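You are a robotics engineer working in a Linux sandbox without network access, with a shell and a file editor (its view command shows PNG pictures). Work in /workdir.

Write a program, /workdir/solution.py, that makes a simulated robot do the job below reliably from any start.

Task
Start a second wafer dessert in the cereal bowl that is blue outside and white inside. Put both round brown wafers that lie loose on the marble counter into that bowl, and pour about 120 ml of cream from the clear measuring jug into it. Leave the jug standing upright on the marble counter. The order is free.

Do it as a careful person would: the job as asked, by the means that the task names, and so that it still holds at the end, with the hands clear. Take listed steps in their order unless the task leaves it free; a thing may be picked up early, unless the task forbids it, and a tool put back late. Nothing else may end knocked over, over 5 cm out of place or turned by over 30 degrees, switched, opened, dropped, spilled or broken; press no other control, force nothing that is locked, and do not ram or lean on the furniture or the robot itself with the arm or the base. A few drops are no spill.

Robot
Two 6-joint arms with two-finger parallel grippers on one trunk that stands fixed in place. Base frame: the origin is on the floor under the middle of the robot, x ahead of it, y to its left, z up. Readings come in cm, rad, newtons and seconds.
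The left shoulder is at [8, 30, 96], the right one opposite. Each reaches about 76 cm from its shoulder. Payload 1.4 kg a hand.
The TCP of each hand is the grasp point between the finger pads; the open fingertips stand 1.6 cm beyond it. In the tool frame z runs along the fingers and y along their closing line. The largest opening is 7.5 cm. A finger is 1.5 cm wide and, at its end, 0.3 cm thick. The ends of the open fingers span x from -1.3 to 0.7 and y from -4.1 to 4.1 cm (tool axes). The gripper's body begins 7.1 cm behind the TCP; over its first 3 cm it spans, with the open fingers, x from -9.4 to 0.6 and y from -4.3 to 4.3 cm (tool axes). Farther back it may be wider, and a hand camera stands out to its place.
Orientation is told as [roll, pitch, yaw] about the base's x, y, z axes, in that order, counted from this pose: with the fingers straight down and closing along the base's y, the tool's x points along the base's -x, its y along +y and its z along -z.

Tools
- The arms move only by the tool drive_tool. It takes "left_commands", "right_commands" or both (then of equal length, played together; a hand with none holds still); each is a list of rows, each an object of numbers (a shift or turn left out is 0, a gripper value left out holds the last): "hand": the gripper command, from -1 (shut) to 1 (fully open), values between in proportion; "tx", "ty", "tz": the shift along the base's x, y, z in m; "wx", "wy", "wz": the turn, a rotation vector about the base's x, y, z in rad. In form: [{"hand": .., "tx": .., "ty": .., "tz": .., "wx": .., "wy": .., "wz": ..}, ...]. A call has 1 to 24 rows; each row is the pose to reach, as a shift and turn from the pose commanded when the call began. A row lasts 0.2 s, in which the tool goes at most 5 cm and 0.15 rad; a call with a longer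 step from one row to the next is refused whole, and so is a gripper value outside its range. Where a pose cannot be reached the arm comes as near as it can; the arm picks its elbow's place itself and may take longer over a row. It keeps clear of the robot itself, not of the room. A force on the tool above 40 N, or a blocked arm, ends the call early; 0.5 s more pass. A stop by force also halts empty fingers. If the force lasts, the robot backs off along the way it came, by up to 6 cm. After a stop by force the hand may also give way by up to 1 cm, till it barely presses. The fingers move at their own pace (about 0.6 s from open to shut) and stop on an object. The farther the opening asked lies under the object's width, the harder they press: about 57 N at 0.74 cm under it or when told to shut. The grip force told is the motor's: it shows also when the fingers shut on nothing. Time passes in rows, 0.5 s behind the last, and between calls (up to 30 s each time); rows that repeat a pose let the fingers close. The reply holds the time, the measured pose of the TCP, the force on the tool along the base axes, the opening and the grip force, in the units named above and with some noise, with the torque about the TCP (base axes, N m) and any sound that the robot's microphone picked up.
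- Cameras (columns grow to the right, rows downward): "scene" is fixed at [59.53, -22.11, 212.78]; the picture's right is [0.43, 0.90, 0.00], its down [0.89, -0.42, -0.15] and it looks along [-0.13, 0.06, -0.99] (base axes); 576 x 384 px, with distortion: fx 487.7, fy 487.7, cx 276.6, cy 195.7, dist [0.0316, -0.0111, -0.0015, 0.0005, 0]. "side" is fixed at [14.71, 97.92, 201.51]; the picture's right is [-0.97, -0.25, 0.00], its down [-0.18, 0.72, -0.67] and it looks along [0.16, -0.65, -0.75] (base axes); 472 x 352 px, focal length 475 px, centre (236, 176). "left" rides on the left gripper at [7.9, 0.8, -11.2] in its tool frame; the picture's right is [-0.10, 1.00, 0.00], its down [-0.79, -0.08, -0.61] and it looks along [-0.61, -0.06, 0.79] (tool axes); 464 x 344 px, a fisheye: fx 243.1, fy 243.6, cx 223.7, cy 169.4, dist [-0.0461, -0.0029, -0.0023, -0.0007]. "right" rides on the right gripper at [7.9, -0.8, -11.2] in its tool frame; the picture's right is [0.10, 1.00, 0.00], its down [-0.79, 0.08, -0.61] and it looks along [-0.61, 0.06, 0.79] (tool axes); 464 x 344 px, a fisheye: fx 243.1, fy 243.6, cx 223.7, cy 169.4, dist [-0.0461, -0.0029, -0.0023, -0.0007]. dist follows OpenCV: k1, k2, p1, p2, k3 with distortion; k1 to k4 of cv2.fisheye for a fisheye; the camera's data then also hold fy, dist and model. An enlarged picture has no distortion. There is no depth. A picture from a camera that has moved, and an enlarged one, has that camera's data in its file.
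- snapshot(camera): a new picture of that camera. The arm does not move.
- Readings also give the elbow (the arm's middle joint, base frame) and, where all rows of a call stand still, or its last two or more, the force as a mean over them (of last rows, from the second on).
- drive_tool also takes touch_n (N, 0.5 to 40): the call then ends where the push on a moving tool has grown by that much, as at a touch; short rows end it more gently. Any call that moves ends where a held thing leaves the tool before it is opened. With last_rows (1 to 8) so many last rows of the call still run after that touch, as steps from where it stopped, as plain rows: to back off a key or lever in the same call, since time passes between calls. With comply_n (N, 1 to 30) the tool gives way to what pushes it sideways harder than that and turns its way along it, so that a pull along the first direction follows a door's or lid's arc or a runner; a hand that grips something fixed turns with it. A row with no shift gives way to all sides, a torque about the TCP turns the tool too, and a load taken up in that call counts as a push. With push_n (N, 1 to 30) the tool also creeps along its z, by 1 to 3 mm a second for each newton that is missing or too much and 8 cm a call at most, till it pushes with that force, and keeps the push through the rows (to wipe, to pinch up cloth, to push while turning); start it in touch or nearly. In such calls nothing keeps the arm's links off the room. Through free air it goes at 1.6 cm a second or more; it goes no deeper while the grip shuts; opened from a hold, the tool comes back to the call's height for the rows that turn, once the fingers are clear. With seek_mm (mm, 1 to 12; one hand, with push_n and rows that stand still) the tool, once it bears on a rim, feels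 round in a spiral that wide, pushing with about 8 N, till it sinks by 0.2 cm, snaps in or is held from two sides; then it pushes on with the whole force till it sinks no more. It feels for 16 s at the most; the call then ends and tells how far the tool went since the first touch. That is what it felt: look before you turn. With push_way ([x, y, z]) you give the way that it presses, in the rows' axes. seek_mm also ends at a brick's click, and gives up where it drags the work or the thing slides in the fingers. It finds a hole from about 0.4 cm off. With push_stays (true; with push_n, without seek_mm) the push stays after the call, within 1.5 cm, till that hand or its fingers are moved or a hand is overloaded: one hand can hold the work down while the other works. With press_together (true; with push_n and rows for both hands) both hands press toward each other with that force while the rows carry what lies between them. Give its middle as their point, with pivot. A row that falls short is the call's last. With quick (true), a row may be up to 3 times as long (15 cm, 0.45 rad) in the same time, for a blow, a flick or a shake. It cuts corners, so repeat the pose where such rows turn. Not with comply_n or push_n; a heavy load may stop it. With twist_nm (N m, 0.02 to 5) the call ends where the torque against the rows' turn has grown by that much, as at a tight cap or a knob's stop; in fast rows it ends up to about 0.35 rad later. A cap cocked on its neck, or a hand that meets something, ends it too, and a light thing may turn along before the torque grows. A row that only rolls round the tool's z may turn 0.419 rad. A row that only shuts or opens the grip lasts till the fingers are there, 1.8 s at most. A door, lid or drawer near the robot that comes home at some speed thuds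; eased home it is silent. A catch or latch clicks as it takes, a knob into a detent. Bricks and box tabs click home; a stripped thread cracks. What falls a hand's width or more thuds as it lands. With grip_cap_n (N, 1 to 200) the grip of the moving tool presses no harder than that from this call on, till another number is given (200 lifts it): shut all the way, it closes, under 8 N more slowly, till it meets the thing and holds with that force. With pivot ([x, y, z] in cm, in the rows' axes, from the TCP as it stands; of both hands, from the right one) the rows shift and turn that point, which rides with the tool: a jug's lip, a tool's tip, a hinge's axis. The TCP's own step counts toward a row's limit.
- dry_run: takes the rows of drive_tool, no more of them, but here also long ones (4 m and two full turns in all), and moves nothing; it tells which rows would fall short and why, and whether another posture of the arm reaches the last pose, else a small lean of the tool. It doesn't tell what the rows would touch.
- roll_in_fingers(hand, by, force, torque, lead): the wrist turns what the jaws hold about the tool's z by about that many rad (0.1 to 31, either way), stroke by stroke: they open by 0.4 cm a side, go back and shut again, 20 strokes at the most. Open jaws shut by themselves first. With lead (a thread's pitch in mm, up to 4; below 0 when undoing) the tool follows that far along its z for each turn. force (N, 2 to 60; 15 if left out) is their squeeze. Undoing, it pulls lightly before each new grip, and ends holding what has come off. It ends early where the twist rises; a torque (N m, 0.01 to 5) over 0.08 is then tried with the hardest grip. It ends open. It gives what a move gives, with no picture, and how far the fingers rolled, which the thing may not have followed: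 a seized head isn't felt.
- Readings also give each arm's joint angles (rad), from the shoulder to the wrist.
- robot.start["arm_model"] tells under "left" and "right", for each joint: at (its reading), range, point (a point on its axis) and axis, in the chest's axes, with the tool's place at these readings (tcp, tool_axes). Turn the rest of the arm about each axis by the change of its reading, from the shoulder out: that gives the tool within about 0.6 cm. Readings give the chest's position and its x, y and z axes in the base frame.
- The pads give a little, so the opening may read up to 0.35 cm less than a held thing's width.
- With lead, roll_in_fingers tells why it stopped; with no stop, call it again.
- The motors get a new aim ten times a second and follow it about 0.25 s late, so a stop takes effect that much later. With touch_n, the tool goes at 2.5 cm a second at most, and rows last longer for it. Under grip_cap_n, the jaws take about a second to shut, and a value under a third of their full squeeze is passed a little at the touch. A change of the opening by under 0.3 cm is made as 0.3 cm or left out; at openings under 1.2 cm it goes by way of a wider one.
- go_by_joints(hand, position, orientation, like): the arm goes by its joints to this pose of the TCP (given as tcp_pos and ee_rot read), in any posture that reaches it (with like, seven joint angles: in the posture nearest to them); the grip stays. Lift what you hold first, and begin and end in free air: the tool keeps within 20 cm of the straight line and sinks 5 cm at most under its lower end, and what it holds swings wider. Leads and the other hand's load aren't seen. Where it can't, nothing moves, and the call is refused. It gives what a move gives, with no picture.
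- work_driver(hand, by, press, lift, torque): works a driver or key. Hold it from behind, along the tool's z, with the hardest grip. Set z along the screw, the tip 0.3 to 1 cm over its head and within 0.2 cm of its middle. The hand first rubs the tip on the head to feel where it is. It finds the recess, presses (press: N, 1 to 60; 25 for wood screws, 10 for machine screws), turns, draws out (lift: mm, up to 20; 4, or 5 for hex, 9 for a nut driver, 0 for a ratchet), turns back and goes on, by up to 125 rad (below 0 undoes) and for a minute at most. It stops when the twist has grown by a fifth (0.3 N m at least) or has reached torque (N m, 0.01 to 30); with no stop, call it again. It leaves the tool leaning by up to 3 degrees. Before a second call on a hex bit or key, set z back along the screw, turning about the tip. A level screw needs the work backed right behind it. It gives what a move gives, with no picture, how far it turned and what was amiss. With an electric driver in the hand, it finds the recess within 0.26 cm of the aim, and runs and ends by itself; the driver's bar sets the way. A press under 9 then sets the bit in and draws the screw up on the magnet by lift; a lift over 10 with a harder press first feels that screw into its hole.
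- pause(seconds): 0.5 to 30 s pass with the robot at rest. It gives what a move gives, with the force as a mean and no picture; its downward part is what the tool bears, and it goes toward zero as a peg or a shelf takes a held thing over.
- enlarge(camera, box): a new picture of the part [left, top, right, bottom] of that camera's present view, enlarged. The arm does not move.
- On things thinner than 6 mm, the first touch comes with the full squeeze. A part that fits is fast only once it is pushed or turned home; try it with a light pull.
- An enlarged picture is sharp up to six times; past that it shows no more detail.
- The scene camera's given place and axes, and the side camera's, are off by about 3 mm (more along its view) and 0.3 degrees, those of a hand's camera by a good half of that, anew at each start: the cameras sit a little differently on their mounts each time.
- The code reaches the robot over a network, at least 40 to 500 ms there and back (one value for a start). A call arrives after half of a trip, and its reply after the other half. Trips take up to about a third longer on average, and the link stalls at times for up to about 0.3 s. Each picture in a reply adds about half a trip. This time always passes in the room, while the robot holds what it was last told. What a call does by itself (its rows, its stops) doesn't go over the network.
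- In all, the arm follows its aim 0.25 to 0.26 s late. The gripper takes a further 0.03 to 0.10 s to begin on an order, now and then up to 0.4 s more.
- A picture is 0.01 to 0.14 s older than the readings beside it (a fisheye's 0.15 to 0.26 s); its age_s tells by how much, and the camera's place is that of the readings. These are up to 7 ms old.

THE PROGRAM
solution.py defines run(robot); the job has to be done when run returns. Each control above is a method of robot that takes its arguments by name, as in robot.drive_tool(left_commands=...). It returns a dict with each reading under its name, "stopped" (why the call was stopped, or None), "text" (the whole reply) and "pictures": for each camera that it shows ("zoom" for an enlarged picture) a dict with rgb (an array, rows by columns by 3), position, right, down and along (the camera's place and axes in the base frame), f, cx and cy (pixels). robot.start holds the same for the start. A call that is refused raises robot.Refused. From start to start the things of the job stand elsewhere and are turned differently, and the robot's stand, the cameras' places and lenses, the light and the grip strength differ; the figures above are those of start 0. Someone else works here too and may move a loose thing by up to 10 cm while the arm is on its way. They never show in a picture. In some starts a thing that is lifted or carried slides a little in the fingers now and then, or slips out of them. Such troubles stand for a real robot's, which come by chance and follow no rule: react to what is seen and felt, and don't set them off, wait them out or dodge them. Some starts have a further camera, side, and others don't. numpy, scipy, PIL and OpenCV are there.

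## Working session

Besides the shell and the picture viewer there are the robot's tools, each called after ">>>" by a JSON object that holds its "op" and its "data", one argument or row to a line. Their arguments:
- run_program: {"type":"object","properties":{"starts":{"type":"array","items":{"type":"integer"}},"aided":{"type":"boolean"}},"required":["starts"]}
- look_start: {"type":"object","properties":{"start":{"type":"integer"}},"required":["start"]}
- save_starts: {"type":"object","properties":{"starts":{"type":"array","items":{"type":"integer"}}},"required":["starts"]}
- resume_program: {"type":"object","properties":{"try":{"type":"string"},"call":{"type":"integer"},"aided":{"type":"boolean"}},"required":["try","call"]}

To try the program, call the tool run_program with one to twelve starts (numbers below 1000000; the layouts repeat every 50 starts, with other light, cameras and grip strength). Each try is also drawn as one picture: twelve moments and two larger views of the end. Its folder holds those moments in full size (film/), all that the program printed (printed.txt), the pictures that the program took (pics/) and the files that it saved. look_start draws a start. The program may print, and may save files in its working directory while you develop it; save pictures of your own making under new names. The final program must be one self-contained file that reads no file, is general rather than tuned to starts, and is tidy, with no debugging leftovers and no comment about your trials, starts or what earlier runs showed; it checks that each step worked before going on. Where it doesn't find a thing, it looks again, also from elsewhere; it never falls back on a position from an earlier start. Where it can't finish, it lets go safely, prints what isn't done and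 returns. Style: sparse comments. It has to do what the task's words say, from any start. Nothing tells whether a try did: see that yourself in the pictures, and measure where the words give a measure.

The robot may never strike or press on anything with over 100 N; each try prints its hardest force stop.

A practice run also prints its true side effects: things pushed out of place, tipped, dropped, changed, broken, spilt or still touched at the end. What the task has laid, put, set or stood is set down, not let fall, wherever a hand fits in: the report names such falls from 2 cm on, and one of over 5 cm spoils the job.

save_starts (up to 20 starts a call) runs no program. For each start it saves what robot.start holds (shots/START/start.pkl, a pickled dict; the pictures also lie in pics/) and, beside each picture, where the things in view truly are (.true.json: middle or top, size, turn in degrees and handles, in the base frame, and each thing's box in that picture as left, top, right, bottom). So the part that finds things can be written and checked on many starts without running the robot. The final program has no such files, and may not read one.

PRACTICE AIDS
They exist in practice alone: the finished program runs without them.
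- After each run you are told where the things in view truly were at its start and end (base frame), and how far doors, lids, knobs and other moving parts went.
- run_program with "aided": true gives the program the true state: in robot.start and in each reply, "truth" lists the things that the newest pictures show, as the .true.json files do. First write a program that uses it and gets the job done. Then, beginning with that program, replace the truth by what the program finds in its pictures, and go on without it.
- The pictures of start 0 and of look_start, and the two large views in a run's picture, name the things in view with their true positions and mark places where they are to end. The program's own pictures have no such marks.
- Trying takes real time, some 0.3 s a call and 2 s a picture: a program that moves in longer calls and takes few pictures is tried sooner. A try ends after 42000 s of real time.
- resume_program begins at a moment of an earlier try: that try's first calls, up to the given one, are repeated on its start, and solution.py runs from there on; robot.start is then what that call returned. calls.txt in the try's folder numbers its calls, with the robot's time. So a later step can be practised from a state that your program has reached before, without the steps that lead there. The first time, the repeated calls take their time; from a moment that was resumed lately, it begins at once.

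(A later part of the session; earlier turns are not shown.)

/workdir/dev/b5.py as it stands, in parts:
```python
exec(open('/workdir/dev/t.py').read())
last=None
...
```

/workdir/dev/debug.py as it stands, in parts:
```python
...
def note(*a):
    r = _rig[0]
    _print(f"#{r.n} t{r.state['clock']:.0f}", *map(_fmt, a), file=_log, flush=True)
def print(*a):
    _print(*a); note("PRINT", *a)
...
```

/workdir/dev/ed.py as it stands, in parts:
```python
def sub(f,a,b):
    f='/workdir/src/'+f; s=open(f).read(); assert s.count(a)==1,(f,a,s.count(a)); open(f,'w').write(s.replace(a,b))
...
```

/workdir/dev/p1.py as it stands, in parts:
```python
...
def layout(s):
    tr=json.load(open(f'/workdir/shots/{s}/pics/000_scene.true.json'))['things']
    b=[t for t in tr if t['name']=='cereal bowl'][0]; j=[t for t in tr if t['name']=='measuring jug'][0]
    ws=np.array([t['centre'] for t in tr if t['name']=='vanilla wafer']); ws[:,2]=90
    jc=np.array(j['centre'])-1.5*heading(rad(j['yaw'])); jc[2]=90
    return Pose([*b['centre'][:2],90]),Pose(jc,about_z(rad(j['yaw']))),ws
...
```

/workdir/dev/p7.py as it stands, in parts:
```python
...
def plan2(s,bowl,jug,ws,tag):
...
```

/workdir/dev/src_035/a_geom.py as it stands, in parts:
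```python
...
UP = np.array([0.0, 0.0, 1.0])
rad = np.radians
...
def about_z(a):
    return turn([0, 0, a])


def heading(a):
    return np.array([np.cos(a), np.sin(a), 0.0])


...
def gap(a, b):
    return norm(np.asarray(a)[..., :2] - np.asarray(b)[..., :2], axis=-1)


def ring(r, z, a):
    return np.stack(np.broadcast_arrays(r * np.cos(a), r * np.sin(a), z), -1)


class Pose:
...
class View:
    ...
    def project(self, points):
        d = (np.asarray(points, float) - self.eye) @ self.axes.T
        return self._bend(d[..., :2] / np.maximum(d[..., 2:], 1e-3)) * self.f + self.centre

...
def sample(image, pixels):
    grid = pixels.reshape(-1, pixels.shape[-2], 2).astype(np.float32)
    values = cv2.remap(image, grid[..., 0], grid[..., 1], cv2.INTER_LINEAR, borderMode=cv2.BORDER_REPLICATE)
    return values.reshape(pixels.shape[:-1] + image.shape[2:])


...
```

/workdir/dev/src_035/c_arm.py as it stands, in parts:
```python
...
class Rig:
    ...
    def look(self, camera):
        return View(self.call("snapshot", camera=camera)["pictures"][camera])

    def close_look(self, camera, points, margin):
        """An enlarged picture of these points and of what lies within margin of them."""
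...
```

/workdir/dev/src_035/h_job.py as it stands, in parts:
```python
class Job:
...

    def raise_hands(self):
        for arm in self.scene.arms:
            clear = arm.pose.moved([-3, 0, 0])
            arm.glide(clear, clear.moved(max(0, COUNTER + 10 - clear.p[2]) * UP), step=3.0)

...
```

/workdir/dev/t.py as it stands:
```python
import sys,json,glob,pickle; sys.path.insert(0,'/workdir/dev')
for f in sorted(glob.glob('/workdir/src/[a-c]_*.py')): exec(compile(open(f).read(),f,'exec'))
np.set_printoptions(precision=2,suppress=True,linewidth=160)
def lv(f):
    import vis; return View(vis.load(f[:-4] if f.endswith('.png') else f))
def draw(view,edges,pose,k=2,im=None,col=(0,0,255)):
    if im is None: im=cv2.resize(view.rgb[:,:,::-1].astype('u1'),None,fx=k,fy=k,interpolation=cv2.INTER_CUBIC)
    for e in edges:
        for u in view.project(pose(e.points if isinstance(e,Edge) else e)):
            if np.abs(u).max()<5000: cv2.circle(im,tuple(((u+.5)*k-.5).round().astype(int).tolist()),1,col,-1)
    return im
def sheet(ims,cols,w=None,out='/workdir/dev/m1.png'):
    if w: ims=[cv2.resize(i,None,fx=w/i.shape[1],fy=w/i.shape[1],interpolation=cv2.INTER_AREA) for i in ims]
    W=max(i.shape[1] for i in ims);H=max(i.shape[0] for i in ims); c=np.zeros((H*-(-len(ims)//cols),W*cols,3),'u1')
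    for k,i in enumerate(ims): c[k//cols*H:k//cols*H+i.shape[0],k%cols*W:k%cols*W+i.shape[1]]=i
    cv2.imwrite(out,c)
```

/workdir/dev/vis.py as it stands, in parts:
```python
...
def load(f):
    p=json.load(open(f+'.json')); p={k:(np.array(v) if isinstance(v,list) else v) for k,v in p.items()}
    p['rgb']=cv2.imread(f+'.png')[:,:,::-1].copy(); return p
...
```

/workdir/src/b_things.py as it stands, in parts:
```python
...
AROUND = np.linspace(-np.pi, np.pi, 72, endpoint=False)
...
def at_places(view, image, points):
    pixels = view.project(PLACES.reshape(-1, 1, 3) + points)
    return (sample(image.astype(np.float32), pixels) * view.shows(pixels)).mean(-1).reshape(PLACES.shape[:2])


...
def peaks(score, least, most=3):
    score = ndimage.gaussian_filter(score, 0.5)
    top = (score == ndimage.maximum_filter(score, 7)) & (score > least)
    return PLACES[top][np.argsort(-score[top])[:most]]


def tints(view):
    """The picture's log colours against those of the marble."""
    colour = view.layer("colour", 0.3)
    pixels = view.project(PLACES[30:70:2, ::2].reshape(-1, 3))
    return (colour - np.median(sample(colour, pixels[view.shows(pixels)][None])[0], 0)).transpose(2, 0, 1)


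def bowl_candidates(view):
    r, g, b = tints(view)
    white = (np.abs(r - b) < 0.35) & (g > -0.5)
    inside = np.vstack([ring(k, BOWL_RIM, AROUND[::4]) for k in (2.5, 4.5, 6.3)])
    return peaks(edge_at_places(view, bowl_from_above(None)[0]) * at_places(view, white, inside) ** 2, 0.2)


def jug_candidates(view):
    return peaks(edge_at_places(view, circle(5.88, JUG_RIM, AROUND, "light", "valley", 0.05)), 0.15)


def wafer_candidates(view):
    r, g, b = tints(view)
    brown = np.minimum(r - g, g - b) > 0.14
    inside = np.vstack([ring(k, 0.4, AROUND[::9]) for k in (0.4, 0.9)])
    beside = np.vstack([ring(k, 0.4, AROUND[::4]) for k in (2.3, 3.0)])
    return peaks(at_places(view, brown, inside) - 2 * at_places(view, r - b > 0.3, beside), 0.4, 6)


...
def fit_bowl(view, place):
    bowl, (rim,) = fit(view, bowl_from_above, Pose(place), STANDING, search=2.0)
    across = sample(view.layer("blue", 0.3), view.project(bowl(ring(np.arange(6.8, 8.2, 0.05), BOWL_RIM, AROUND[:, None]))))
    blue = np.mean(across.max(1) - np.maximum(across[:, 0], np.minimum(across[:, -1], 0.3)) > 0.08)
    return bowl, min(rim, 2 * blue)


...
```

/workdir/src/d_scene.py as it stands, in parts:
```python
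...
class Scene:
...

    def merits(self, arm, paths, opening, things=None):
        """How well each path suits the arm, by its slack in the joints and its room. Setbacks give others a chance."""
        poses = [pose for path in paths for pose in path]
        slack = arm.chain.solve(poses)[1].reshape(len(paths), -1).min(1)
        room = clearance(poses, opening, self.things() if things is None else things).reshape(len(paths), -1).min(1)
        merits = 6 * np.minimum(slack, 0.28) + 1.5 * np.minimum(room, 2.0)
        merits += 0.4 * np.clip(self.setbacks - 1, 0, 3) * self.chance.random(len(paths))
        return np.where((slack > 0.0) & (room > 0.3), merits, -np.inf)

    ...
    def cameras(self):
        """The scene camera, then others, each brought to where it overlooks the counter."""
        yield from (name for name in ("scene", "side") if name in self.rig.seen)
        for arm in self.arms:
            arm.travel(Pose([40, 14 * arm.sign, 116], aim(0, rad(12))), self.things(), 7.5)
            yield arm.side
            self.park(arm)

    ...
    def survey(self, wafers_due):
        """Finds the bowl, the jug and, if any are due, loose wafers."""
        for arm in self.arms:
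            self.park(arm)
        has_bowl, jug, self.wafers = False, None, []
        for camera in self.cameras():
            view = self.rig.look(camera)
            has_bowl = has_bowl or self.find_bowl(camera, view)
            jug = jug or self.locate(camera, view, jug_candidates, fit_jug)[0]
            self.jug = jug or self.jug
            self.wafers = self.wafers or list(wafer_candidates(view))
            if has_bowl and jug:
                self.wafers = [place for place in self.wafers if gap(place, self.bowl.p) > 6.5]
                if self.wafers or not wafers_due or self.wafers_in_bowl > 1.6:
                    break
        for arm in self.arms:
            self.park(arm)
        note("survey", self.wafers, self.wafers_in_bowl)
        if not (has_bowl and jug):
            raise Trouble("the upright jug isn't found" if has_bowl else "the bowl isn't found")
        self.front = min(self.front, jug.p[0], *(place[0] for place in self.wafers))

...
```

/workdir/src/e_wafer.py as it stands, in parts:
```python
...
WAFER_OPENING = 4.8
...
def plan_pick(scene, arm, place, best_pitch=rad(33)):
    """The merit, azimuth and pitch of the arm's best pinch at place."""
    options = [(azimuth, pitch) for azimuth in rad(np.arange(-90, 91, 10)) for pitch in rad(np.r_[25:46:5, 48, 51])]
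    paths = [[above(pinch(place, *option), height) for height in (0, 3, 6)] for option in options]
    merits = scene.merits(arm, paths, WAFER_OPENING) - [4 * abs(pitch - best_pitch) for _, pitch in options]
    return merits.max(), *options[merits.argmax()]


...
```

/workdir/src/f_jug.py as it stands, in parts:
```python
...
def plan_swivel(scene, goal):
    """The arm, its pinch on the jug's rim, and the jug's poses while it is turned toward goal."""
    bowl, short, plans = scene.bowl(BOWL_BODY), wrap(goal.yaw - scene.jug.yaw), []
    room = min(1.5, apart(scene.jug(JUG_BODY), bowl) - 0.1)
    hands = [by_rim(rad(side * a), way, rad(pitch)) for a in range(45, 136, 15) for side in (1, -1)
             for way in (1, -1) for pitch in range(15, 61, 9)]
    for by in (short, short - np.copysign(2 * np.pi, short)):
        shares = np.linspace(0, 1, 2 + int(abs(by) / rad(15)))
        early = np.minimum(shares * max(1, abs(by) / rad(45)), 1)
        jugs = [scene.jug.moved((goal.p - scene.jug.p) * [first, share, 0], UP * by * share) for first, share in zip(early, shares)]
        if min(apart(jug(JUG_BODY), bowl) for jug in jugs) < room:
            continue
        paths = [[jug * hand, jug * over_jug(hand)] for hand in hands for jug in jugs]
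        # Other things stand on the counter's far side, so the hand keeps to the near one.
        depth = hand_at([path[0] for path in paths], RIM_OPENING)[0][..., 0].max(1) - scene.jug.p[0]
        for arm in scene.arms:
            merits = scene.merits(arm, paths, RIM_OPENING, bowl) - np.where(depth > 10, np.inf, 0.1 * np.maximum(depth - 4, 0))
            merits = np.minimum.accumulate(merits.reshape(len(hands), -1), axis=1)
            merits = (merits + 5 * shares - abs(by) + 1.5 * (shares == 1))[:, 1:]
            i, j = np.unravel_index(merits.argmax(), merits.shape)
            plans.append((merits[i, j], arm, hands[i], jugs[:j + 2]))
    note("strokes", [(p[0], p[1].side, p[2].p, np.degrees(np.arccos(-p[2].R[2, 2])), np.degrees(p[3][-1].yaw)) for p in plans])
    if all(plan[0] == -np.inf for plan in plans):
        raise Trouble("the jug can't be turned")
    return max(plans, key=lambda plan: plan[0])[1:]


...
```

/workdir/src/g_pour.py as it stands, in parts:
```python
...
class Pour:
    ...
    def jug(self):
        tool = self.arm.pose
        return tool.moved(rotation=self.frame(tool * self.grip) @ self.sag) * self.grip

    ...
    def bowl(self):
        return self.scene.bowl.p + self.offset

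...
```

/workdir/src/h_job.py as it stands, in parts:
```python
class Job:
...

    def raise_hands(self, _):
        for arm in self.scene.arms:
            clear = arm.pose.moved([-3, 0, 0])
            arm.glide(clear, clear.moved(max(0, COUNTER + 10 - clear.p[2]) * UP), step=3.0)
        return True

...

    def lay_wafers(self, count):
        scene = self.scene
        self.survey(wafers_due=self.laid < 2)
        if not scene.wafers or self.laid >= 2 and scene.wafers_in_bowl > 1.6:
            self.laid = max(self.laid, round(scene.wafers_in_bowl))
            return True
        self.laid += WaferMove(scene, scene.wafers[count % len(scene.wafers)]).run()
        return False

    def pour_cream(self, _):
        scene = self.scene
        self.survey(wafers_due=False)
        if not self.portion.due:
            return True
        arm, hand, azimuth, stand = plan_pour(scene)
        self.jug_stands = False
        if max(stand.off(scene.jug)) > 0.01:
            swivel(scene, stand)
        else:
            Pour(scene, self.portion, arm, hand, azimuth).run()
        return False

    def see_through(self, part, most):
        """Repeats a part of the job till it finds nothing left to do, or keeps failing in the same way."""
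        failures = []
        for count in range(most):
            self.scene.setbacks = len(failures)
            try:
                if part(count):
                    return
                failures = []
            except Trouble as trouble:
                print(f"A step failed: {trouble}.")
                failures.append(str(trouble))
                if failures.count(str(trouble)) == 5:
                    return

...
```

```bash
cd /workdir; cat > /tmp/e.py <<'E'
import sys; sys.path.insert(0,'/workdir/dev')
from ed import *
sub('d_scene.py','def merits(self, arm, paths, opening, things=None):','def merits(self, arm, paths, opening, things=None, least_room=0.3):')
sub('d_scene.py','1.5 * np.minimum(room, 2.0)\n','1.5 * np.minimum(room, 2.0) - 5 * (room < 0.3)\n')
sub('d_scene.py','(room > 0.3), merits','(room > least_room), merits')
sub('e_wafer.py','merits = scene.merits(arm, paths, WAFER_OPENING) - [4','merits = scene.merits(arm, paths, WAFER_OPENING, least_room=-0.5) - [4')
sub('f_jug.py','for a in range(45, 136, 15)','for a in range(30, 151, 15)')
sub('f_jug.py','''            merits = np.minimum.accumulate(merits.reshape(len(hands), -1), axis=1)
''','''            merits = np.minimum.accumulate(merits.reshape(len(hands), -1), axis=1) - cramped
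''')
sub('f_jug.py','''    for by in (short, short''','''    cramped = np.array([[abs(hand.p[0]) > 4.5] for hand in hands])
    for by in (short, short''')
E
python3 /tmp/e.py; cat > dev/p8.py <<'E'
from p7 import *
b,j,ws=layout(7); plan2(7,b,Pose([69,-16,90],about_z(rad(44))),ws,'j')
b,j,ws=layout(18); plan2(18,b,Pose([68,-10,90],about_z(rad(-70))),ws,'j')
for s,bp,w in ((1,[50,-2],[47,-11]),(33,[55,11],[62,19]),(9,[46,6],[52,-1])):
    b,j,ws=layout(s); plan2(s,Pose([*bp,90]),j,[np.array([*w,90.])],'w')
E
cd dev; python3 p8.py 2>&1 | sed 's/np.float64//g'; cat f*.py 2>/dev/null | head -60; ls
```

```text
7 j b[66.  9.] j[ 69. -16.] y44: l35 h0.7; l35 h0.9; [r 86/-176 dy1] [r 155/-164 dy0] [r -165/-165 dy0] POUR l p70 b30 12s
18 j b[66. 12.] j[ 68. -10.] y-70: l35 h0.6; l35 h1.1; [r -118/-130 dy0] POUR l p77 b30 8s
1 w b[50. -2.] j[ 46. -23.] y-8: r35 h0.4; [r -28/-28 dy0] POUR r p62 b90 6s
33 w b[55. 11.] j[ 57. -20.] y82: l48 h0.7; [r 168/-178 dy0] [r -172/-172 dy0] POUR l p70 b65 7s
9 w b[46.  6.] j[ 51. -25.] y35: l40 h0.6; [r -35/-35 dy0] POUR r p62 b100 6s
from t import *
import time
AROUND=np.linspace(-np.pi,np.pi,72,endpoint=False)
PL=np.stack(np.meshgrid(np.arange(28,82,.5),np.arange(-52,48,.5),[90.],indexing='ij'),-1)[:,:,0]
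def resp(view,e):
    pts=PL.reshape(-1,1,3)+e.points
    px=view.project(pts); n=unit(view.project(pts+.05*e.outward)-px)
    return e.response(view,px,n,1.0).mean(-1).reshape(PL.shape[:2])
def peaks(s,k=3):
    m=(s==ndimage.maximum_filter(s,13)); i=np.argsort(-s[m])[:k]
    return PL[m][i],s[m][i]
for cam in sys.argv[1:]:
  for s in range(40):
    v=lv(f'/workdir/shots/{s}/pics/000_{cam}'); tr=json.load(open(f'/workdir/shots/{s}/pics/000_scene.true.json'))['things']
    b=[t for t in tr if t['name']=='cereal bowl'][0]; j=[t for t in tr if t['name']=='measuring jug'][0]
    jc=np.array(j['centre'])-1.5*heading(rad(j['yaw']))
    t0=time.time(); o=''
    sb=resp(v,circle(7.2,6.8,AROUND,'blue','rise',.05))
    sj=resp(v,circle(5.88,14.42,AROUND,'light','valley',.05))
    for sc,c in ((sb,b['centre']),(sj,jc)):
        p,q=peaks(sc); o+=f' | {gap(p,c)} {q}'
    print(s,cam,o,round(time.time()-t0,1))
from t import *
for cam in sys.argv[1:]:
  for s in range(40):
    v=lv(f'/workdir/shots/{s}/pics/000_{cam}'); tr=json.load(open(f'/workdir/shots/{s}/pics/000_scene.true.json'))['things']
    b=[t for t in tr if t['name']=='cereal bowl'][0]; j=[t for t in tr if t['name']=='measuring jug'][0]
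    ws=np.array([t['centre'] for t in tr if t['name']=='vanilla wafer'])
    jc=np.array(j['centre'])-1.5*heading(rad(j['yaw']))
    W=wafer_candidates(v)
    print(s,cam,gap(bowl_candidates(v),b['centre']).round(1),gap(jug_candidates(v),jc).round(1),gap(W[:,None],ws).min(1).round(1) if len(W) else [])
b1.py
b2.py
b3.py
b4.py
b5.py
bare.py
base.py
bowl1.py
bowl2.py
bowls.pkl
build.sh
debug.py
e1.py
e2.py
e3.py
e4.py
e5.py
ed.py
f1.py
f2.py
g1.py
g2.py
g3.py
j3.py
jug1.py
jug2.py
k1.py
k2.py
k3.py
m1.png
m2.png
mont.py
o1.py
o1.txt
o2.txt
p1.py
p2.py
p3.py
p4.py
p5.py
p6.py
p7.py
p8.py
pl.py
pp.sh
r1.py
reach.py
sheet.py
src_013
src_014
src_016
src_021
src_026
src_033
src_035
summ.py
t.py
vis.py
w1.py
w2.py
x1.py
x10.py
x11.py
x12.py
x13.py
x2.py
x3.py
x4.py
x5.py
x6.py
x7.py
x8.py
x9.py
```

>>> {"op": "save_starts", "data": {
  "starts": [50,51,52,53,54,55,56,57,58,59,60,61,62,63,64,65,66,67,68,69]
}}

```text
shots/50: start.pkl, pics/000_scene.true.json, pics/000_right.true.json, pics/000_left.true.json, pics/000_side.true.json
shots/51: start.pkl, pics/000_scene.true.json, pics/000_right.true.json, pics/000_left.true.json, pics/000_side.true.json
shots/52: start.pkl, pics/000_scene.true.json, pics/000_right.true.json, pics/000_left.true.json, pics/000_side.true.json
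shots/53: start.pkl, pics/000_scene.true.json, pics/000_right.true.json, pics/000_left.true.json, pics/000_side.true.json
shots/54: start.pkl, pics/000_scene.true.json, pics/000_right.true.json, pics/000_left.true.json, pics/000_side.true.json
shots/55: start.pkl, pics/000_scene.true.json, pics/000_right.true.json, pics/000_left.true.json, pics/000_side.true.json
shots/56: start.pkl, pics/000_scene.true.json, pics/000_right.true.json, pics/000_left.true.json, pics/000_side.true.json
shots/57: start.pkl, pics/000_scene.true.json, pics/000_right.true.json, pics/000_left.true.json, pics/000_side.true.json
shots/58: start.pkl, pics/000_scene.true.json, pics/000_right.true.json, pics/000_left.true.json, pics/000_side.true.json
shots/59: start.pkl, pics/000_scene.true.json, pics/000_right.true.json, pics/000_left.true.json, pics/000_side.true.json
shots/60: start.pkl, pics/000_scene.true.json, pics/000_right.true.json, pics/000_left.true.json, pics/000_side.true.json
shots/61: start.pkl, pics/000_scene.true.json, pics/000_right.true.json, pics/000_left.true.json, pics/000_side.true.json
shots/62: start.pkl, pics/000_scene.true.json, pics/000_right.true.json, pics/000_left.true.json, pics/000_side.true.json
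shots/63: start.pkl, pics/000_scene.true.json, pics/000_right.true.json, pics/000_left.true.json, pics/000_side.true.json
shots/64: start.pkl, pics/000_scene.true.json, pics/000_right.true.json, pics/000_left.true.json, pics/000_side.true.json
shots/65: start.pkl, pics/000_scene.true.json, pics/000_right.true.json, pics/000_left.true.json, pics/000_side.true.json
shots/66: start.pkl, pics/000_scene.true.json, pics/000_right.true.json, pics/000_left.true.json, pics/000_side.true.json
shots/67: start.pkl, pics/000_scene.true.json, pics/000_right.true.json, pics/000_left.true.json, pics/000_side.true.json
shots/68: start.pkl, pics/000_scene.true.json, pics/000_right.true.json, pics/000_left.true.json, pics/000_side.true.json
shots/69: start.pkl, pics/000_scene.true.json, pics/000_right.true.json, pics/000_left.true.json, pics/000_side.true.json
```

>>> {"op": "save_starts", "data": {
  "starts": [70,71,72,73,74,75,76,77,78,79,80,81,82,83,84,85,86,87,88,89]
}}

```text
shots/70: start.pkl, pics/000_scene.true.json, pics/000_right.true.json, pics/000_left.true.json, pics/000_side.true.json
shots/71: start.pkl, pics/000_scene.true.json, pics/000_right.true.json, pics/000_left.true.json, pics/000_side.true.json
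shots/72: start.pkl, pics/000_scene.true.json, pics/000_right.true.json, pics/000_left.true.json, pics/000_side.true.json
shots/73: start.pkl, pics/000_scene.true.json, pics/000_right.true.json, pics/000_left.true.json, pics/000_side.true.json
shots/74: start.pkl, pics/000_scene.true.json, pics/000_right.true.json, pics/000_left.true.json, pics/000_side.true.json
shots/75: start.pkl, pics/000_scene.true.json, pics/000_right.true.json, pics/000_left.true.json, pics/000_side.true.json
shots/76: start.pkl, pics/000_scene.true.json, pics/000_right.true.json, pics/000_left.true.json, pics/000_side.true.json
shots/77: start.pkl, pics/000_scene.true.json, pics/000_right.true.json, pics/000_left.true.json, pics/000_side.true.json
shots/78: start.pkl, pics/000_scene.true.json, pics/000_right.true.json, pics/000_left.true.json, pics/000_side.true.json
shots/79: start.pkl, pics/000_scene.true.json, pics/000_right.true.json, pics/000_left.true.json, pics/000_side.true.json
shots/80: start.pkl, pics/000_scene.true.json, pics/000_right.true.json, pics/000_left.true.json, pics/000_side.true.json
shots/81: start.pkl, pics/000_scene.true.json, pics/000_right.true.json, pics/000_left.true.json, pics/000_side.true.json
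shots/82: start.pkl, pics/000_scene.true.json, pics/000_right.true.json, pics/000_left.true.json, pics/000_side.true.json
shots/83: start.pkl, pics/000_scene.true.json, pics/000_right.true.json, pics/000_left.true.json, pics/000_side.true.json
shots/84: start.pkl, pics/000_scene.true.json, pics/000_right.true.json, pics/000_left.true.json, pics/000_side.true.json
shots/85: start.pkl, pics/000_scene.true.json, pics/000_right.true.json, pics/000_left.true.json, pics/000_side.true.json
shots/86: start.pkl, pics/000_scene.true.json, pics/000_right.true.json, pics/000_left.true.json, pics/000_side.true.json
shots/87: start.pkl, pics/000_scene.true.json, pics/000_right.true.json, pics/000_left.true.json, pics/000_side.true.json
shots/88: start.pkl, pics/000_scene.true.json, pics/000_right.true.json, pics/000_left.true.json, pics/000_side.true.json
shots/89: start.pkl, pics/000_scene.true.json, pics/000_right.true.json, pics/000_left.true.json, pics/000_side.true.json
```

>>> {"op": "save_starts", "data": {
  "starts": [100,101,102,103,104,105,106,107,108,109,110,111,112,113,114,115,116,117,118,119]
}}

```text
shots/100: start.pkl, pics/000_scene.true.json, pics/000_right.true.json, pics/000_left.true.json, pics/000_side.true.json
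shots/101: start.pkl, pics/000_scene.true.json, pics/000_right.true.json, pics/000_left.true.json, pics/000_side.true.json
shots/102: start.pkl, pics/000_scene.true.json, pics/000_right.true.json, pics/000_left.true.json, pics/000_side.true.json
shots/103: start.pkl, pics/000_scene.true.json, pics/000_right.true.json, pics/000_left.true.json, pics/000_side.true.json
shots/104: start.pkl, pics/000_scene.true.json, pics/000_right.true.json, pics/000_left.true.json, pics/000_side.true.json
shots/105: start.pkl, pics/000_scene.true.json, pics/000_right.true.json, pics/000_left.true.json, pics/000_side.true.json
shots/106: start.pkl, pics/000_scene.true.json, pics/000_right.true.json, pics/000_left.true.json, pics/000_side.true.json
shots/107: start.pkl, pics/000_scene.true.json, pics/000_right.true.json, pics/000_left.true.json, pics/000_side.true.json
shots/108: start.pkl, pics/000_scene.true.json, pics/000_right.true.json, pics/000_left.true.json, pics/000_side.true.json
shots/109: start.pkl, pics/000_scene.true.json, pics/000_right.true.json, pics/000_left.true.json, pics/000_side.true.json
shots/110: start.pkl, pics/000_scene.true.json, pics/000_right.true.json, pics/000_left.true.json, pics/000_side.true.json
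shots/111: start.pkl, pics/000_scene.true.json, pics/000_right.true.json, pics/000_left.true.json, pics/000_side.true.json
shots/112: start.pkl, pics/000_scene.true.json, pics/000_right.true.json, pics/000_left.true.json, pics/000_side.true.json
shots/113: start.pkl, pics/000_scene.true.json, pics/000_right.true.json, pics/000_left.true.json, pics/000_side.true.json
shots/114: start.pkl, pics/000_scene.true.json, pics/000_right.true.json, pics/000_left.true.json, pics/000_side.true.json
shots/115: start.pkl, pics/000_scene.true.json, pics/000_right.true.json, pics/000_left.true.json, pics/000_side.true.json
shots/116: start.pkl, pics/000_scene.true.json, pics/000_right.true.json, pics/000_left.true.json, pics/000_side.true.json
shots/117: start.pkl, pics/000_scene.true.json, pics/000_right.true.json, pics/000_left.true.json, pics/000_side.true.json
shots/118: start.pkl, pics/000_scene.true.json, pics/000_right.true.json, pics/000_left.true.json, pics/000_side.true.json
shots/119: start.pkl, pics/000_scene.true.json, pics/000_right.true.json, pics/000_left.true.json, pics/000_side.true.json
```

```bash
cd /workdir
cat > dev/f3.py <<'E'
from t import *
import os
cam=sys.argv[1]; n=bad=0
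for s in list(range(50,90))+list(range(100,120)):
    if not os.path.exists(f'/workdir/shots/{s}/pics/000_{cam}.png'): continue
    v=lv(f'/workdir/shots/{s}/pics/000_{cam}'); tr=json.load(open(f'/workdir/shots/{s}/pics/000_scene.true.json'))['things']
    try:
        b=[t for t in tr if t['name']=='cereal bowl'][0]; j=[t for t in tr if t['name']=='measuring jug'][0]
    except IndexError: print(s,'not in truth',[t['name'] for t in tr]); continue
    ws=np.array([t['centre'] for t in tr if t['name']=='vanilla wafer'])
    jc=np.array(j['centre'])-1.5*heading(rad(j['yaw']))
    W=wafer_candidates(v); B=gap(bowl_candidates(v),b['centre']); J=gap(jug_candidates(v),jc); Wg=gap(W[:,None],ws).min(1) if len(W) else np.array([])
    ok=len(B) and B[0]<2.5 and len(J) and J[0]<2.5 and len(W)==2 and Wg.max()<2.5; n+=1; bad+=not ok
    if not ok: print(s,cam,B.round(1),J.round(1),Wg.round(1),W[Wg>2.5].tolist() if len(W) else '',len(ws))
print(cam,n,'bad',bad)
E
cd dev; (python3 f3.py side > /tmp/side.txt 2>&1 &) ; python3 f3.py scene; sleep 3; tail -30 /tmp/side.txt
```

```text
55 scene [1.2] [0.6] [ 1.4  1.3 10.4] [[31.0, -23.5, 90.0]] 2
75 scene [29.3  0.2] [ 0.3 26.8] [0.3 0.7] [] 2
scene 60 bad 2
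54 side [ 0.6 45.5] [17.4 28.  43.4] [0.5 0.7] [] 2
60 side [ 0.6 39. ] [37.1 46.9 27. ] [0.4 0. ] [] 2
75 side [ 0.8 31.3 33.1] [ 0.3 39.2 36.6] [ 0.4  0.5 34.4] [[30.5, -47.0, 90.0]] 2
82 side [ 0.4 27.5] [ 0.5 70.1 29.2] [ 0.3  0.5 35.3] [[69.0, -22.5, 90.0]] 2
83 side [ 0.4 14.4 24.1] [ 0.2 32.7 30.3] [ 0.1  0.2 20.8 16.6 45.1 18.5] [[30.0, -22.5, 90.0], [35.5, -21.5, 90.0], [37.0, -52.0, 90.0], [36.0, -24.0, 90.0]] 2
84 side [ 0.4 15.1 36.7] [26.   0.4 73.5] [0.6 0.1] [] 2
87 side [ 0.5 30.1] [ 0.5 17.2 28.7] [ 0.7  1.  41.4] [[75.5, -38.0, 90.0]] 2
100 side [ 0.1 32.1] [ 0.1 20.6 63.8] [ 0.1 39.8  0.4] [[69.5, -33.5, 90.0]] 2
side 60 bad 8
```

```bash
cd /workdir/dev; cat > f4.py <<'E'
from t import *
ims=[]
for s in (55,75):
    v=lv(f'/workdir/shots/{s}/pics/000_scene'); im=draw(v,[],Pose(),k=1.2)
    for p in bowl_candidates(v): im=draw(v,[ring(7.3,6.8,AROUND)],Pose(p),k=1.2,im=im); print(s,'bowl',p,fit_bowl(v,p)[1])
    for p in wafer_candidates(v): im=draw(v,[ring(2.5,.4,AROUND[::4])],Pose(p),k=1.2,im=im,col=(0,255,0))
    ims.append(im)
sheet(ims,2)
E
python3 f4.py
```

```text
55 bowl [43.5 -0.5 90. ] 0.1111111111111111
75 bowl [ 78. -17.  90.] 0.1111111111111111
75 bowl [52.  -3.5 90. ] 0.027777777777777776
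```

View /workdir/dev/m1.png

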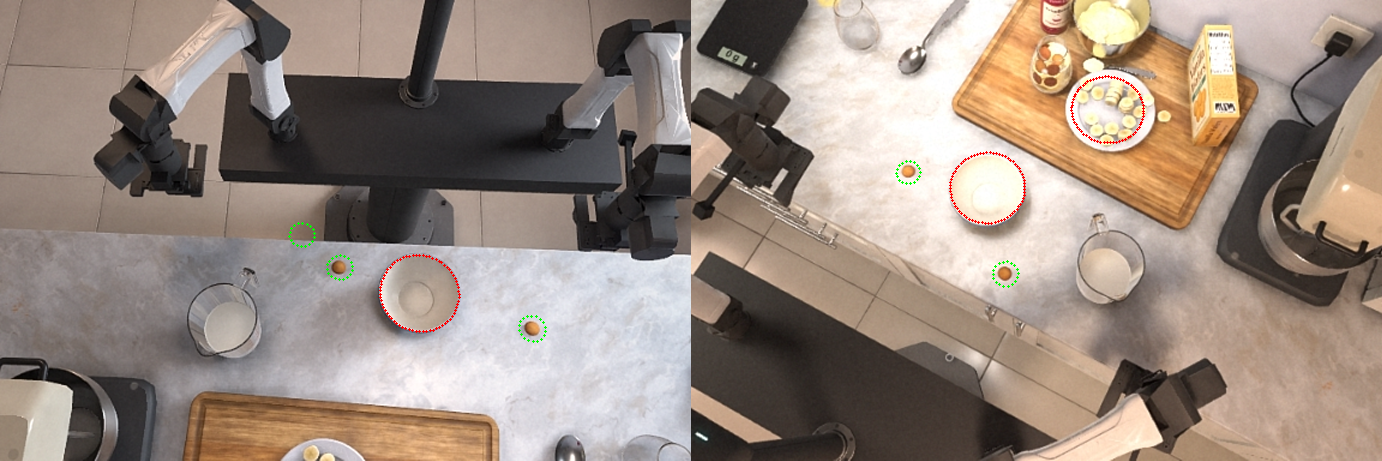

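```bash
cd /workdir/dev; cat > f5.py <<'E'
from t import *
import os
def cand(view):
    r, g, b = tints(view)
    brown = np.minimum(r - g, g - b) > 0.14
    inside = np.vstack([ring(k, 0.4, AROUND[::9]) for k in (0.4, 0.9)])
    beside = np.vstack([ring(k, 0.4, AROUND[::4]) for k in (2.3, 3.0)])
    s=at_places(view, brown, inside) - 2 * at_places(view, r - b > 0.3, beside)
    P=peaks(s,0.3,8); out=[]
    for p in P:
        c=sample(r-b,view.project(p+inside)[None])[0]; o=sample(r-b,view.project(p+beside)[None])[0]
        out.append((p,ndimage.gaussian_filter(s,.5)[int((p[0]-28)*2),int((p[1]+52)*2)],np.mean(c)-np.percentile(o,80)))
    return out
for cam in ('scene','side'):
    T,F=[],[]
    for s in list(range(40))+list(range(50,90))+list(range(100,120)):
        v=lv(f'/workdir/shots/{s}/pics/000_{cam}'); tr=json.load(open(f'/workdir/shots/{s}/pics/000_scene.true.json'))['things']
        ws=np.array([t['centre'] for t in tr if t['name']=='vanilla wafer'])
        for p,a,b in cand(v): (T if gap(p,ws).min()<2.5 else F).append((a,b))
    T,F=np.array(T),np.array(F)
    print(cam,len(T),np.sort(T[:,0])[:5],np.sort(T[:,1])[:5],np.median(T,0),'false',F.round(2).tolist())
E
python3 f5.py
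```

```text
scene 200 [0.83 0.85 0.87 0.87 0.87] [0.61 0.62 0.63 0.64 0.64] [0.96 0.8 ] false [[0.6800000071525574, 0.009999999776482582]]
side 198 [0.48 0.55 0.61 0.63 0.66] [0.28 0.3  0.35 0.36 0.36] [0.93 0.7 ] false [[0.47999998927116394, 0.23999999463558197], [0.3799999952316284, 0.0], [0.33000001311302185, -0.009999999776482582], [0.3700000047683716, -0.0], [0.5899999737739563, 0.2199999988079071], [0.30000001192092896, 0.10999999940395355], [0.3199999928474426, 0.019999999552965164], [0.30000001192092896, 0.11999999731779099], [0.5299999713897705, 0.009999999776482582], [0.33000001311302185, -0.05000000074505806], [0.4000000059604645, -0.05999999865889549], [0.7599999904632568, 0.0], [0.7200000286102295, 0.0], [0.6399999856948853, -0.0], [0.6299999952316284, -0.0], [0.5899999737739563, -0.009999999776482582], [0.46000000834465027, 0.0], [0.4000000059604645, 0.23000000417232513], [0.3700000047683716, 0.019999999552965164], [0.5699999928474426, 0.30000001192092896], [0.3100000023841858, 0.03999999910593033]]
```

```bash
cd /workdir; cat > /tmp/e.py <<'E'
import sys; sys.path.insert(0,'/workdir/dev')
from ed import *
sub('b_things.py','''    return peaks(at_places(view, brown, inside) - 2 * at_places(view, r - b > 0.3, beside), 0.4, 6)
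''','''    places = peaks(at_places(view, brown, inside) - 2 * at_places(view, r - b > 0.3, beside), 0.35, 8)

    def warmth(points, percentile):
        return np.percentile(sample(r - b, view.project(points)[None]), percentile)

    return [place for place in places if warmth(place + inside, 50) > warmth(place + beside, 80) + 0.33]
''')
sub('d_scene.py','list(wafer_candidates(view))','wafer_candidates(view)')
sub('h_job.py','scene.wafers[count % len(scene.wafers)]','scene.wafers[scene.setbacks % len(scene.wafers)]')
sub('h_job.py','def lay_wafers(self, count):','def lay_wafers(self):')
sub('h_job.py','def pour_cream(self, _):','def pour_cream(self):')
sub('h_job.py','def raise_hands(self, _):','def raise_hands(self):')
sub('h_job.py','for count in range(most):','for _ in range(most):')
sub('h_job.py','if part(count):','if part():')
E
python3 /tmp/e.py; cat > dev/x14.py <<'E'

def run(robot):
    job = Job(robot); job.raise_hands(); sc = job.scene
    try: sc.survey(True)
    except Trouble as t: note("FAILED", t)
    note("RESULT", sc.bowl and sc.bowl.p, sc.jug and (sc.jug.p, np.degrees(sc.jug.yaw)), sc.wafers, sc.cream, sc.wafers_in_bowl)
    b, j = sc.bowl, sc.jug
    for cam in sc.cameras():
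        if cam == "scene": continue
        view = sc.rig.look(cam)
        note("CAM", cam, "bowl", gap(bowl_candidates(view), b.p), "jug", gap(jug_candidates(view), j.p), "wafers", wafer_candidates(view))
        for thing, f in ((b, fit_bowl), (j, fit_jug)):
            close = sc.rig.close_look(cam, thing.p + 8 * UP, 11)
            pose, share = f(close, thing.p)
            note("   ", f.__name__, pose.p - thing.p, np.degrees(pose.yaw - thing.yaw), share)
E
sh dev/build.sh dev/x14.py
```

```text
1642 solution.py
```

>>> {"op": "run_program", "data": {
  "starts": [55,75,54,60,83,84,100,112],
  "aided": true
}}

```text
start 55: the program ran to its end; ended at 32 s after 20 calls; force stops 0; side effects: none; picture: runs/040_start55/film.png
truly, at the start (base frame, cm): vanilla wafer middle [49.1, 21.1, 90.4], turned -23.0 degrees; cereal bowl middle [44.5, -1.2, 93.4], turned -9.0 degrees; vanilla wafer middle [38.5, -16.3, 90.4], turned -134.0 degrees; measuring jug middle [50.7, -35.2, 97.2], turned 158.0 degrees; counter front top [46.0, -10.0, 90.0], turned -90.0 degrees; kitchen scale tare button middle [54.8, 54.9, 91.9], slid to -0.0 (shut 0.0, open 0.2); top utensil unit drawer middle [57.3, 48.0, 78.0], slid to 0.0 (shut 0.0, open 47.5); stemless glass middle [72.0, 39.0, 96.0], turned -92.0 degrees
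truly, at the end (base frame, cm): vanilla wafer middle [49.1, 21.1, 90.4], turned -23.0 degrees; cereal bowl middle [44.5, -1.2, 93.4], turned -9.0 degrees; vanilla wafer middle [38.5, -16.3, 90.4], turned -134.0 degrees; measuring jug middle [50.7, -35.2, 97.2], turned 158.0 degrees; counter front top [46.0, -10.0, 90.0], turned -90.0 degrees; kitchen scale tare button middle [54.8, 54.9, 91.9], slid to -0.0 (shut 0.0, open 0.2)
truly, parts that move: kitchen scale tare button slides from 0 (shut) to 2 (open) mm: -0 at the start, -0 to -0 on the way, -0 at the end; top utensil unit drawer slides from 0 (shut) to 475 (open) mm: 0 at the start, 0 to 0 on the way, 0 at the end

start 75: the program ran to its end; ended at 28 s after 21 calls; force stops 0; side effects: none; picture: runs/040_start75/film.png
truly, at the start (base frame, cm): vanilla wafer middle [49.7, 14.2, 90.4], turned 23.0 degrees; cereal bowl middle [51.9, -3.7, 93.4], turned -101.0 degrees; vanilla wafer middle [39.8, -13.9, 90.4], turned 46.0 degrees; measuring jug middle [49.0, -30.6, 97.2], turned 39.0 degrees; counter front top [46.0, -10.0, 90.0], turned -90.0 degrees; kitchen scale tare button middle [54.8, 54.9, 91.9], slid to -0.0 (shut 0.0, open 0.2); top utensil unit drawer middle [57.3, 48.0, 78.0], slid to 0.0 (shut 0.0, open 47.5); stemless glass middle [72.0, 39.0, 96.0], turned -92.0 degrees
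truly, at the end (base frame, cm): vanilla wafer middle [49.7, 14.2, 90.4], turned 23.0 degrees; cereal bowl middle [51.9, -3.7, 93.4], turned -101.0 degrees; vanilla wafer middle [39.8, -13.9, 90.4], turned 46.0 degrees; measuring jug middle [49.0, -30.6, 97.2], turned 39.0 degrees; counter front top [46.0, -10.0, 90.0], turned -90.0 degrees; kitchen scale tare button middle [54.8, 54.9, 91.9], slid to -0.0 (shut 0.0, open 0.2)
truly, parts that move: kitchen scale tare button slides from 0 (shut) to 2 (open) mm: -0 at the start, -0 to -0 on the way, -0 at the end; top utensil unit drawer slides from 0 (shut) to 475 (open) mm: 0 at the start, 0 to 0 on the way, 0 at the end

start 54: the program ran to its end; ended at 31 s after 20 calls; force stops 0; side effects: none; picture: runs/040_start54/film.png
truly, at the start (base frame, cm): vanilla wafer middle [57.2, 23.7, 90.4], turned 112.0 degrees; cereal bowl middle [66.7, 10.6, 93.4], turned 171.0 degrees; vanilla wafer middle [54.4, 3.5, 90.4], turned -171.0 degrees; measuring jug middle [56.4, -17.6, 97.2], turned 159.0 degrees; counter front top [61.0, 5.0, 90.0], turned -90.0 degrees; right dish cupboard door middle [52.4, -21.9, 51.1], turned to 0.0 degrees (shut 0.0, open 108.0); left dish cupboard door middle [52.4, 17.9, 51.1], turned to 0.0 degrees (shut 0.0, open 108.0)
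truly, at the end (base frame, cm): vanilla wafer middle [57.2, 23.7, 90.4], turned 112.0 degrees; cereal bowl middle [66.7, 10.6, 93.4], turned 171.0 degrees; vanilla wafer middle [54.4, 3.5, 90.4], turned -171.0 degrees; measuring jug middle [56.4, -17.6, 97.2], turned 159.0 degrees; counter front top [61.0, 5.0, 90.0], turned -90.0 degrees
truly, parts that move: right dish cupboard door turns from 0 (shut) to 108 (open) degrees: 0 at the start, 0 to 0 on the way, 0 at the end; left dish cupboard door turns from 0 (shut) to 108 (open) degrees: 0 at the start, 0 to 0 on the way, 0 at the end

start 60: the program ran to its end; ended at 32 s after 20 calls; force stops 0; side effects: none; picture: runs/040_start60/film.png
truly, at the start (base frame, cm): vanilla wafer middle [57.8, 27.9, 90.4], turned -86.0 degrees; cereal bowl middle [58.1, 8.9, 93.4], turned -94.0 degrees; vanilla wafer middle [45.0, 7.5, 90.4], turned 179.0 degrees; measuring jug middle [48.4, -9.7, 97.2], turned 17.0 degrees; counter front top [51.0, 5.0, 90.0], turned -90.0 degrees; right dish cupboard door middle [42.4, -21.9, 51.1], turned to 0.0 degrees (shut 0.0, open 108.0); left dish cupboard door middle [42.4, 17.9, 51.1], turned to 0.0 degrees (shut 0.0, open 108.0)
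truly, at the end (base frame, cm): vanilla wafer middle [57.8, 27.9, 90.4], turned -86.0 degrees; cereal bowl middle [58.1, 8.9, 93.4], turned -94.0 degrees; vanilla wafer middle [45.0, 7.5, 90.4], turned 179.0 degrees; measuring jug middle [48.4, -9.7, 97.2], turned 17.0 degrees; counter front top [51.0, 5.0, 90.0], turned -90.0 degrees
truly, parts that move: right dish cupboard door turns from 0 (shut) to 108 (open) degrees: 0 at the start, 0 to 0 on the way, 0 at the end; left dish cupboard door turns from 0 (shut) to 108 (open) degrees: 0 at the start, 0 to 0 on the way, 0 at the end

start 83: the program ran to its end; ended at 31 s after 20 calls; force stops 0; side effects: none; picture: runs/040_start83/film.png
truly, at the start (base frame, cm): vanilla wafer middle [61.5, 19.3, 90.4], turned 179.0 degrees; cereal bowl middle [48.4, 6.3, 93.4], turned 146.0 degrees; vanilla wafer middle [44.4, -7.5, 90.4], turned -74.0 degrees; measuring jug middle [56.8, -18.8, 97.2], turned 82.0 degrees; counter front top [51.0, -5.0, 90.0], turned -90.0 degrees; right dish cupboard door middle [42.4, -31.9, 51.1], turned to 0.0 degrees (shut 0.0, open 108.0); top utensil unit drawer middle [62.3, 53.0, 78.0], slid to 0.0 (shut 0.0, open 47.5); kitchen scale tare button middle [59.8, 59.9, 91.9], slid to -0.0 (shut 0.0, open 0.2)
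truly, at the end (base frame, cm): vanilla wafer middle [61.5, 19.3, 90.4], turned 179.0 degrees; cereal bowl middle [48.4, 6.3, 93.4], turned 146.0 degrees; vanilla wafer middle [44.4, -7.5, 90.4], turned -74.0 degrees; measuring jug middle [56.8, -18.8, 97.2], turned 82.0 degrees; counter front top [51.0, -5.0, 90.0], turned -90.0 degrees; kitchen scale tare button middle [59.8, 59.9, 91.9], slid to -0.0 (shut 0.0, open 0.2)
truly, parts that move: right dish cupboard door turns from 0 (shut) to 108 (open) degrees: 0 at the start, 0 to 0 on the way, 0 at the end; top utensil unit drawer slides from 0 (shut) to 475 (open) mm: 0 at the start, 0 to 0 on the way, 0 at the end; kitchen scale tare button slides from 0 (shut) to 2 (open) mm: -0 at the start, -0 to -0 on the way, -0 at the end

start 84: the program ran to its end; ended at 28 s after 20 calls; force stops 0; side effects: none; picture: runs/040_start84/film.png
truly, at the start (base frame, cm): vanilla wafer middle [56.4, 16.9, 90.4], turned -98.0 degrees; cereal bowl middle [49.7, -0.8, 93.4], turned 142.0 degrees; vanilla wafer middle [45.3, -15.5, 90.4], turned 144.0 degrees; measuring jug middle [47.2, -33.7, 97.2], turned 138.0 degrees; counter front top [51.0, -10.0, 90.0], turned -90.0 degrees; top utensil unit drawer middle [62.3, 48.0, 78.0], slid to 0.0 (shut 0.0, open 47.5); kitchen scale tare button middle [59.8, 54.9, 91.9], slid to -0.0 (shut 0.0, open 0.2); right dish cupboard door middle [42.4, -36.9, 51.1], turned to 0.0 degrees (shut 0.0, open 108.0); second utensil unit drawer middle [62.3, 48.0, 63.6], slid to 0.0 (shut 0.0, open 47.5)
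truly, at the end (base frame, cm): vanilla wafer middle [56.4, 16.9, 90.4], turned -98.0 degrees; cereal bowl middle [49.7, -0.8, 93.4], turned 142.0 degrees; vanilla wafer middle [45.3, -15.5, 90.4], turned 144.0 degrees; measuring jug middle [47.2, -33.7, 97.2], turned 138.0 degrees; counter front top [51.0, -10.0, 90.0], turned -90.0 degrees; kitchen scale tare button middle [59.8, 54.9, 91.9], slid to -0.0 (shut 0.0, open 0.2)
truly, parts that move: top utensil unit drawer slides from 0 (shut) to 475 (open) mm: 0 at the start, 0 to 0 on the way, 0 at the end; kitchen scale tare button slides from 0 (shut) to 2 (open) mm: -0 at the start, -0 to -0 on the way, -0 at the end; right dish cupboard door turns from 0 (shut) to 108 (open) degrees: 0 at the start, 0 to 0 on the way, 0 at the end; second utensil unit drawer slides from 0 (shut) to 475 (open) mm: 0 at the start, 0 to 0 on the way, 0 at the end

start 100: the program ran to its end; ended at 27 s after 20 calls; force stops 0; side effects: none; picture: runs/040_start100/film.png
truly, at the start (base frame, cm): vanilla wafer middle [53.3, 18.3, 90.4], turned 111.0 degrees; cereal bowl middle [58.0, 2.9, 93.4], turned 103.0 degrees; vanilla wafer middle [45.1, -2.1, 90.4], turned -155.0 degrees; measuring jug middle [47.5, -22.9, 97.2], turned 6.0 degrees; counter front top [51.0, -5.0, 90.0], turned -90.0 degrees; right dish cupboard door middle [42.4, -31.9, 51.1], turned to 0.0 degrees (shut 0.0, open 108.0); top utensil unit drawer middle [62.3, 53.0, 78.0], slid to 0.0 (shut 0.0, open 47.5); kitchen scale tare button middle [59.8, 59.9, 91.9], slid to -0.0 (shut 0.0, open 0.2)
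truly, at the end (base frame, cm): vanilla wafer middle [53.3, 18.3, 90.4], turned 111.0 degrees; cereal bowl middle [58.0, 2.9, 93.4], turned 103.0 degrees; vanilla wafer middle [45.1, -2.1, 90.4], turned -155.0 degrees; measuring jug middle [47.5, -22.9, 97.2], turned 6.0 degrees; counter front top [51.0, -5.0, 90.0], turned -90.0 degrees; kitchen scale tare button middle [59.8, 59.9, 91.9], slid to -0.0 (shut 0.0, open 0.2)
truly, parts that move: right dish cupboard door turns from 0 (shut) to 108 (open) degrees: 0 at the start, 0 to 0 on the way, 0 at the end; top utensil unit drawer slides from 0 (shut) to 475 (open) mm: 0 at the start, 0 to 0 on the way, 0 at the end; kitchen scale tare button slides from 0 (shut) to 2 (open) mm: -0 at the start, -0 to -0 on the way, -0 at the end

start 112: the program ran to its end; ended at 26 s after 20 calls; force stops 0; side effects: none; picture: runs/040_start112/film.png
truly, at the start (base frame, cm): vanilla wafer middle [46.3, 22.0, 90.4], turned -77.0 degrees; cereal bowl middle [57.9, 2.0, 93.4], turned 14.0 degrees; vanilla wafer middle [44.3, -3.8, 90.4], turned -148.0 degrees; measuring jug middle [58.6, -30.2, 97.2], turned 89.0 degrees; counter front top [51.0, -5.0, 90.0], turned -90.0 degrees; right dish cupboard door middle [42.4, -31.9, 51.1], turned to 0.0 degrees (shut 0.0, open 108.0); top utensil unit drawer middle [62.3, 53.0, 78.0], slid to 0.0 (shut 0.0, open 47.5); kitchen scale tare button middle [59.8, 59.9, 91.9], slid to -0.0 (shut 0.0, open 0.2)
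truly, at the end (base frame, cm): vanilla wafer middle [46.3, 22.0, 90.4], turned -77.0 degrees; cereal bowl middle [57.9, 2.0, 93.4], turned 14.0 degrees; vanilla wafer middle [44.3, -3.8, 90.4], turned -148.0 degrees; measuring jug middle [58.6, -30.2, 97.2], turned 89.0 degrees; counter front top [51.0, -5.0, 90.0], turned -90.0 degrees; kitchen scale tare button middle [59.8, 59.9, 91.9], slid to -0.0 (shut 0.0, open 0.2)
truly, parts that move: right dish cupboard door turns from 0 (shut) to 108 (open) degrees: 0 at the start, 0 to 0 on the way, 0 at the end; top utensil unit drawer slides from 0 (shut) to 475 (open) mm: 0 at the start, 0 to 0 on the way, 0 at the end; kitchen scale tare button slides from 0 (shut) to 2 (open) mm: -0 at the start, -0 to -0 on the way, -0 at the end
```

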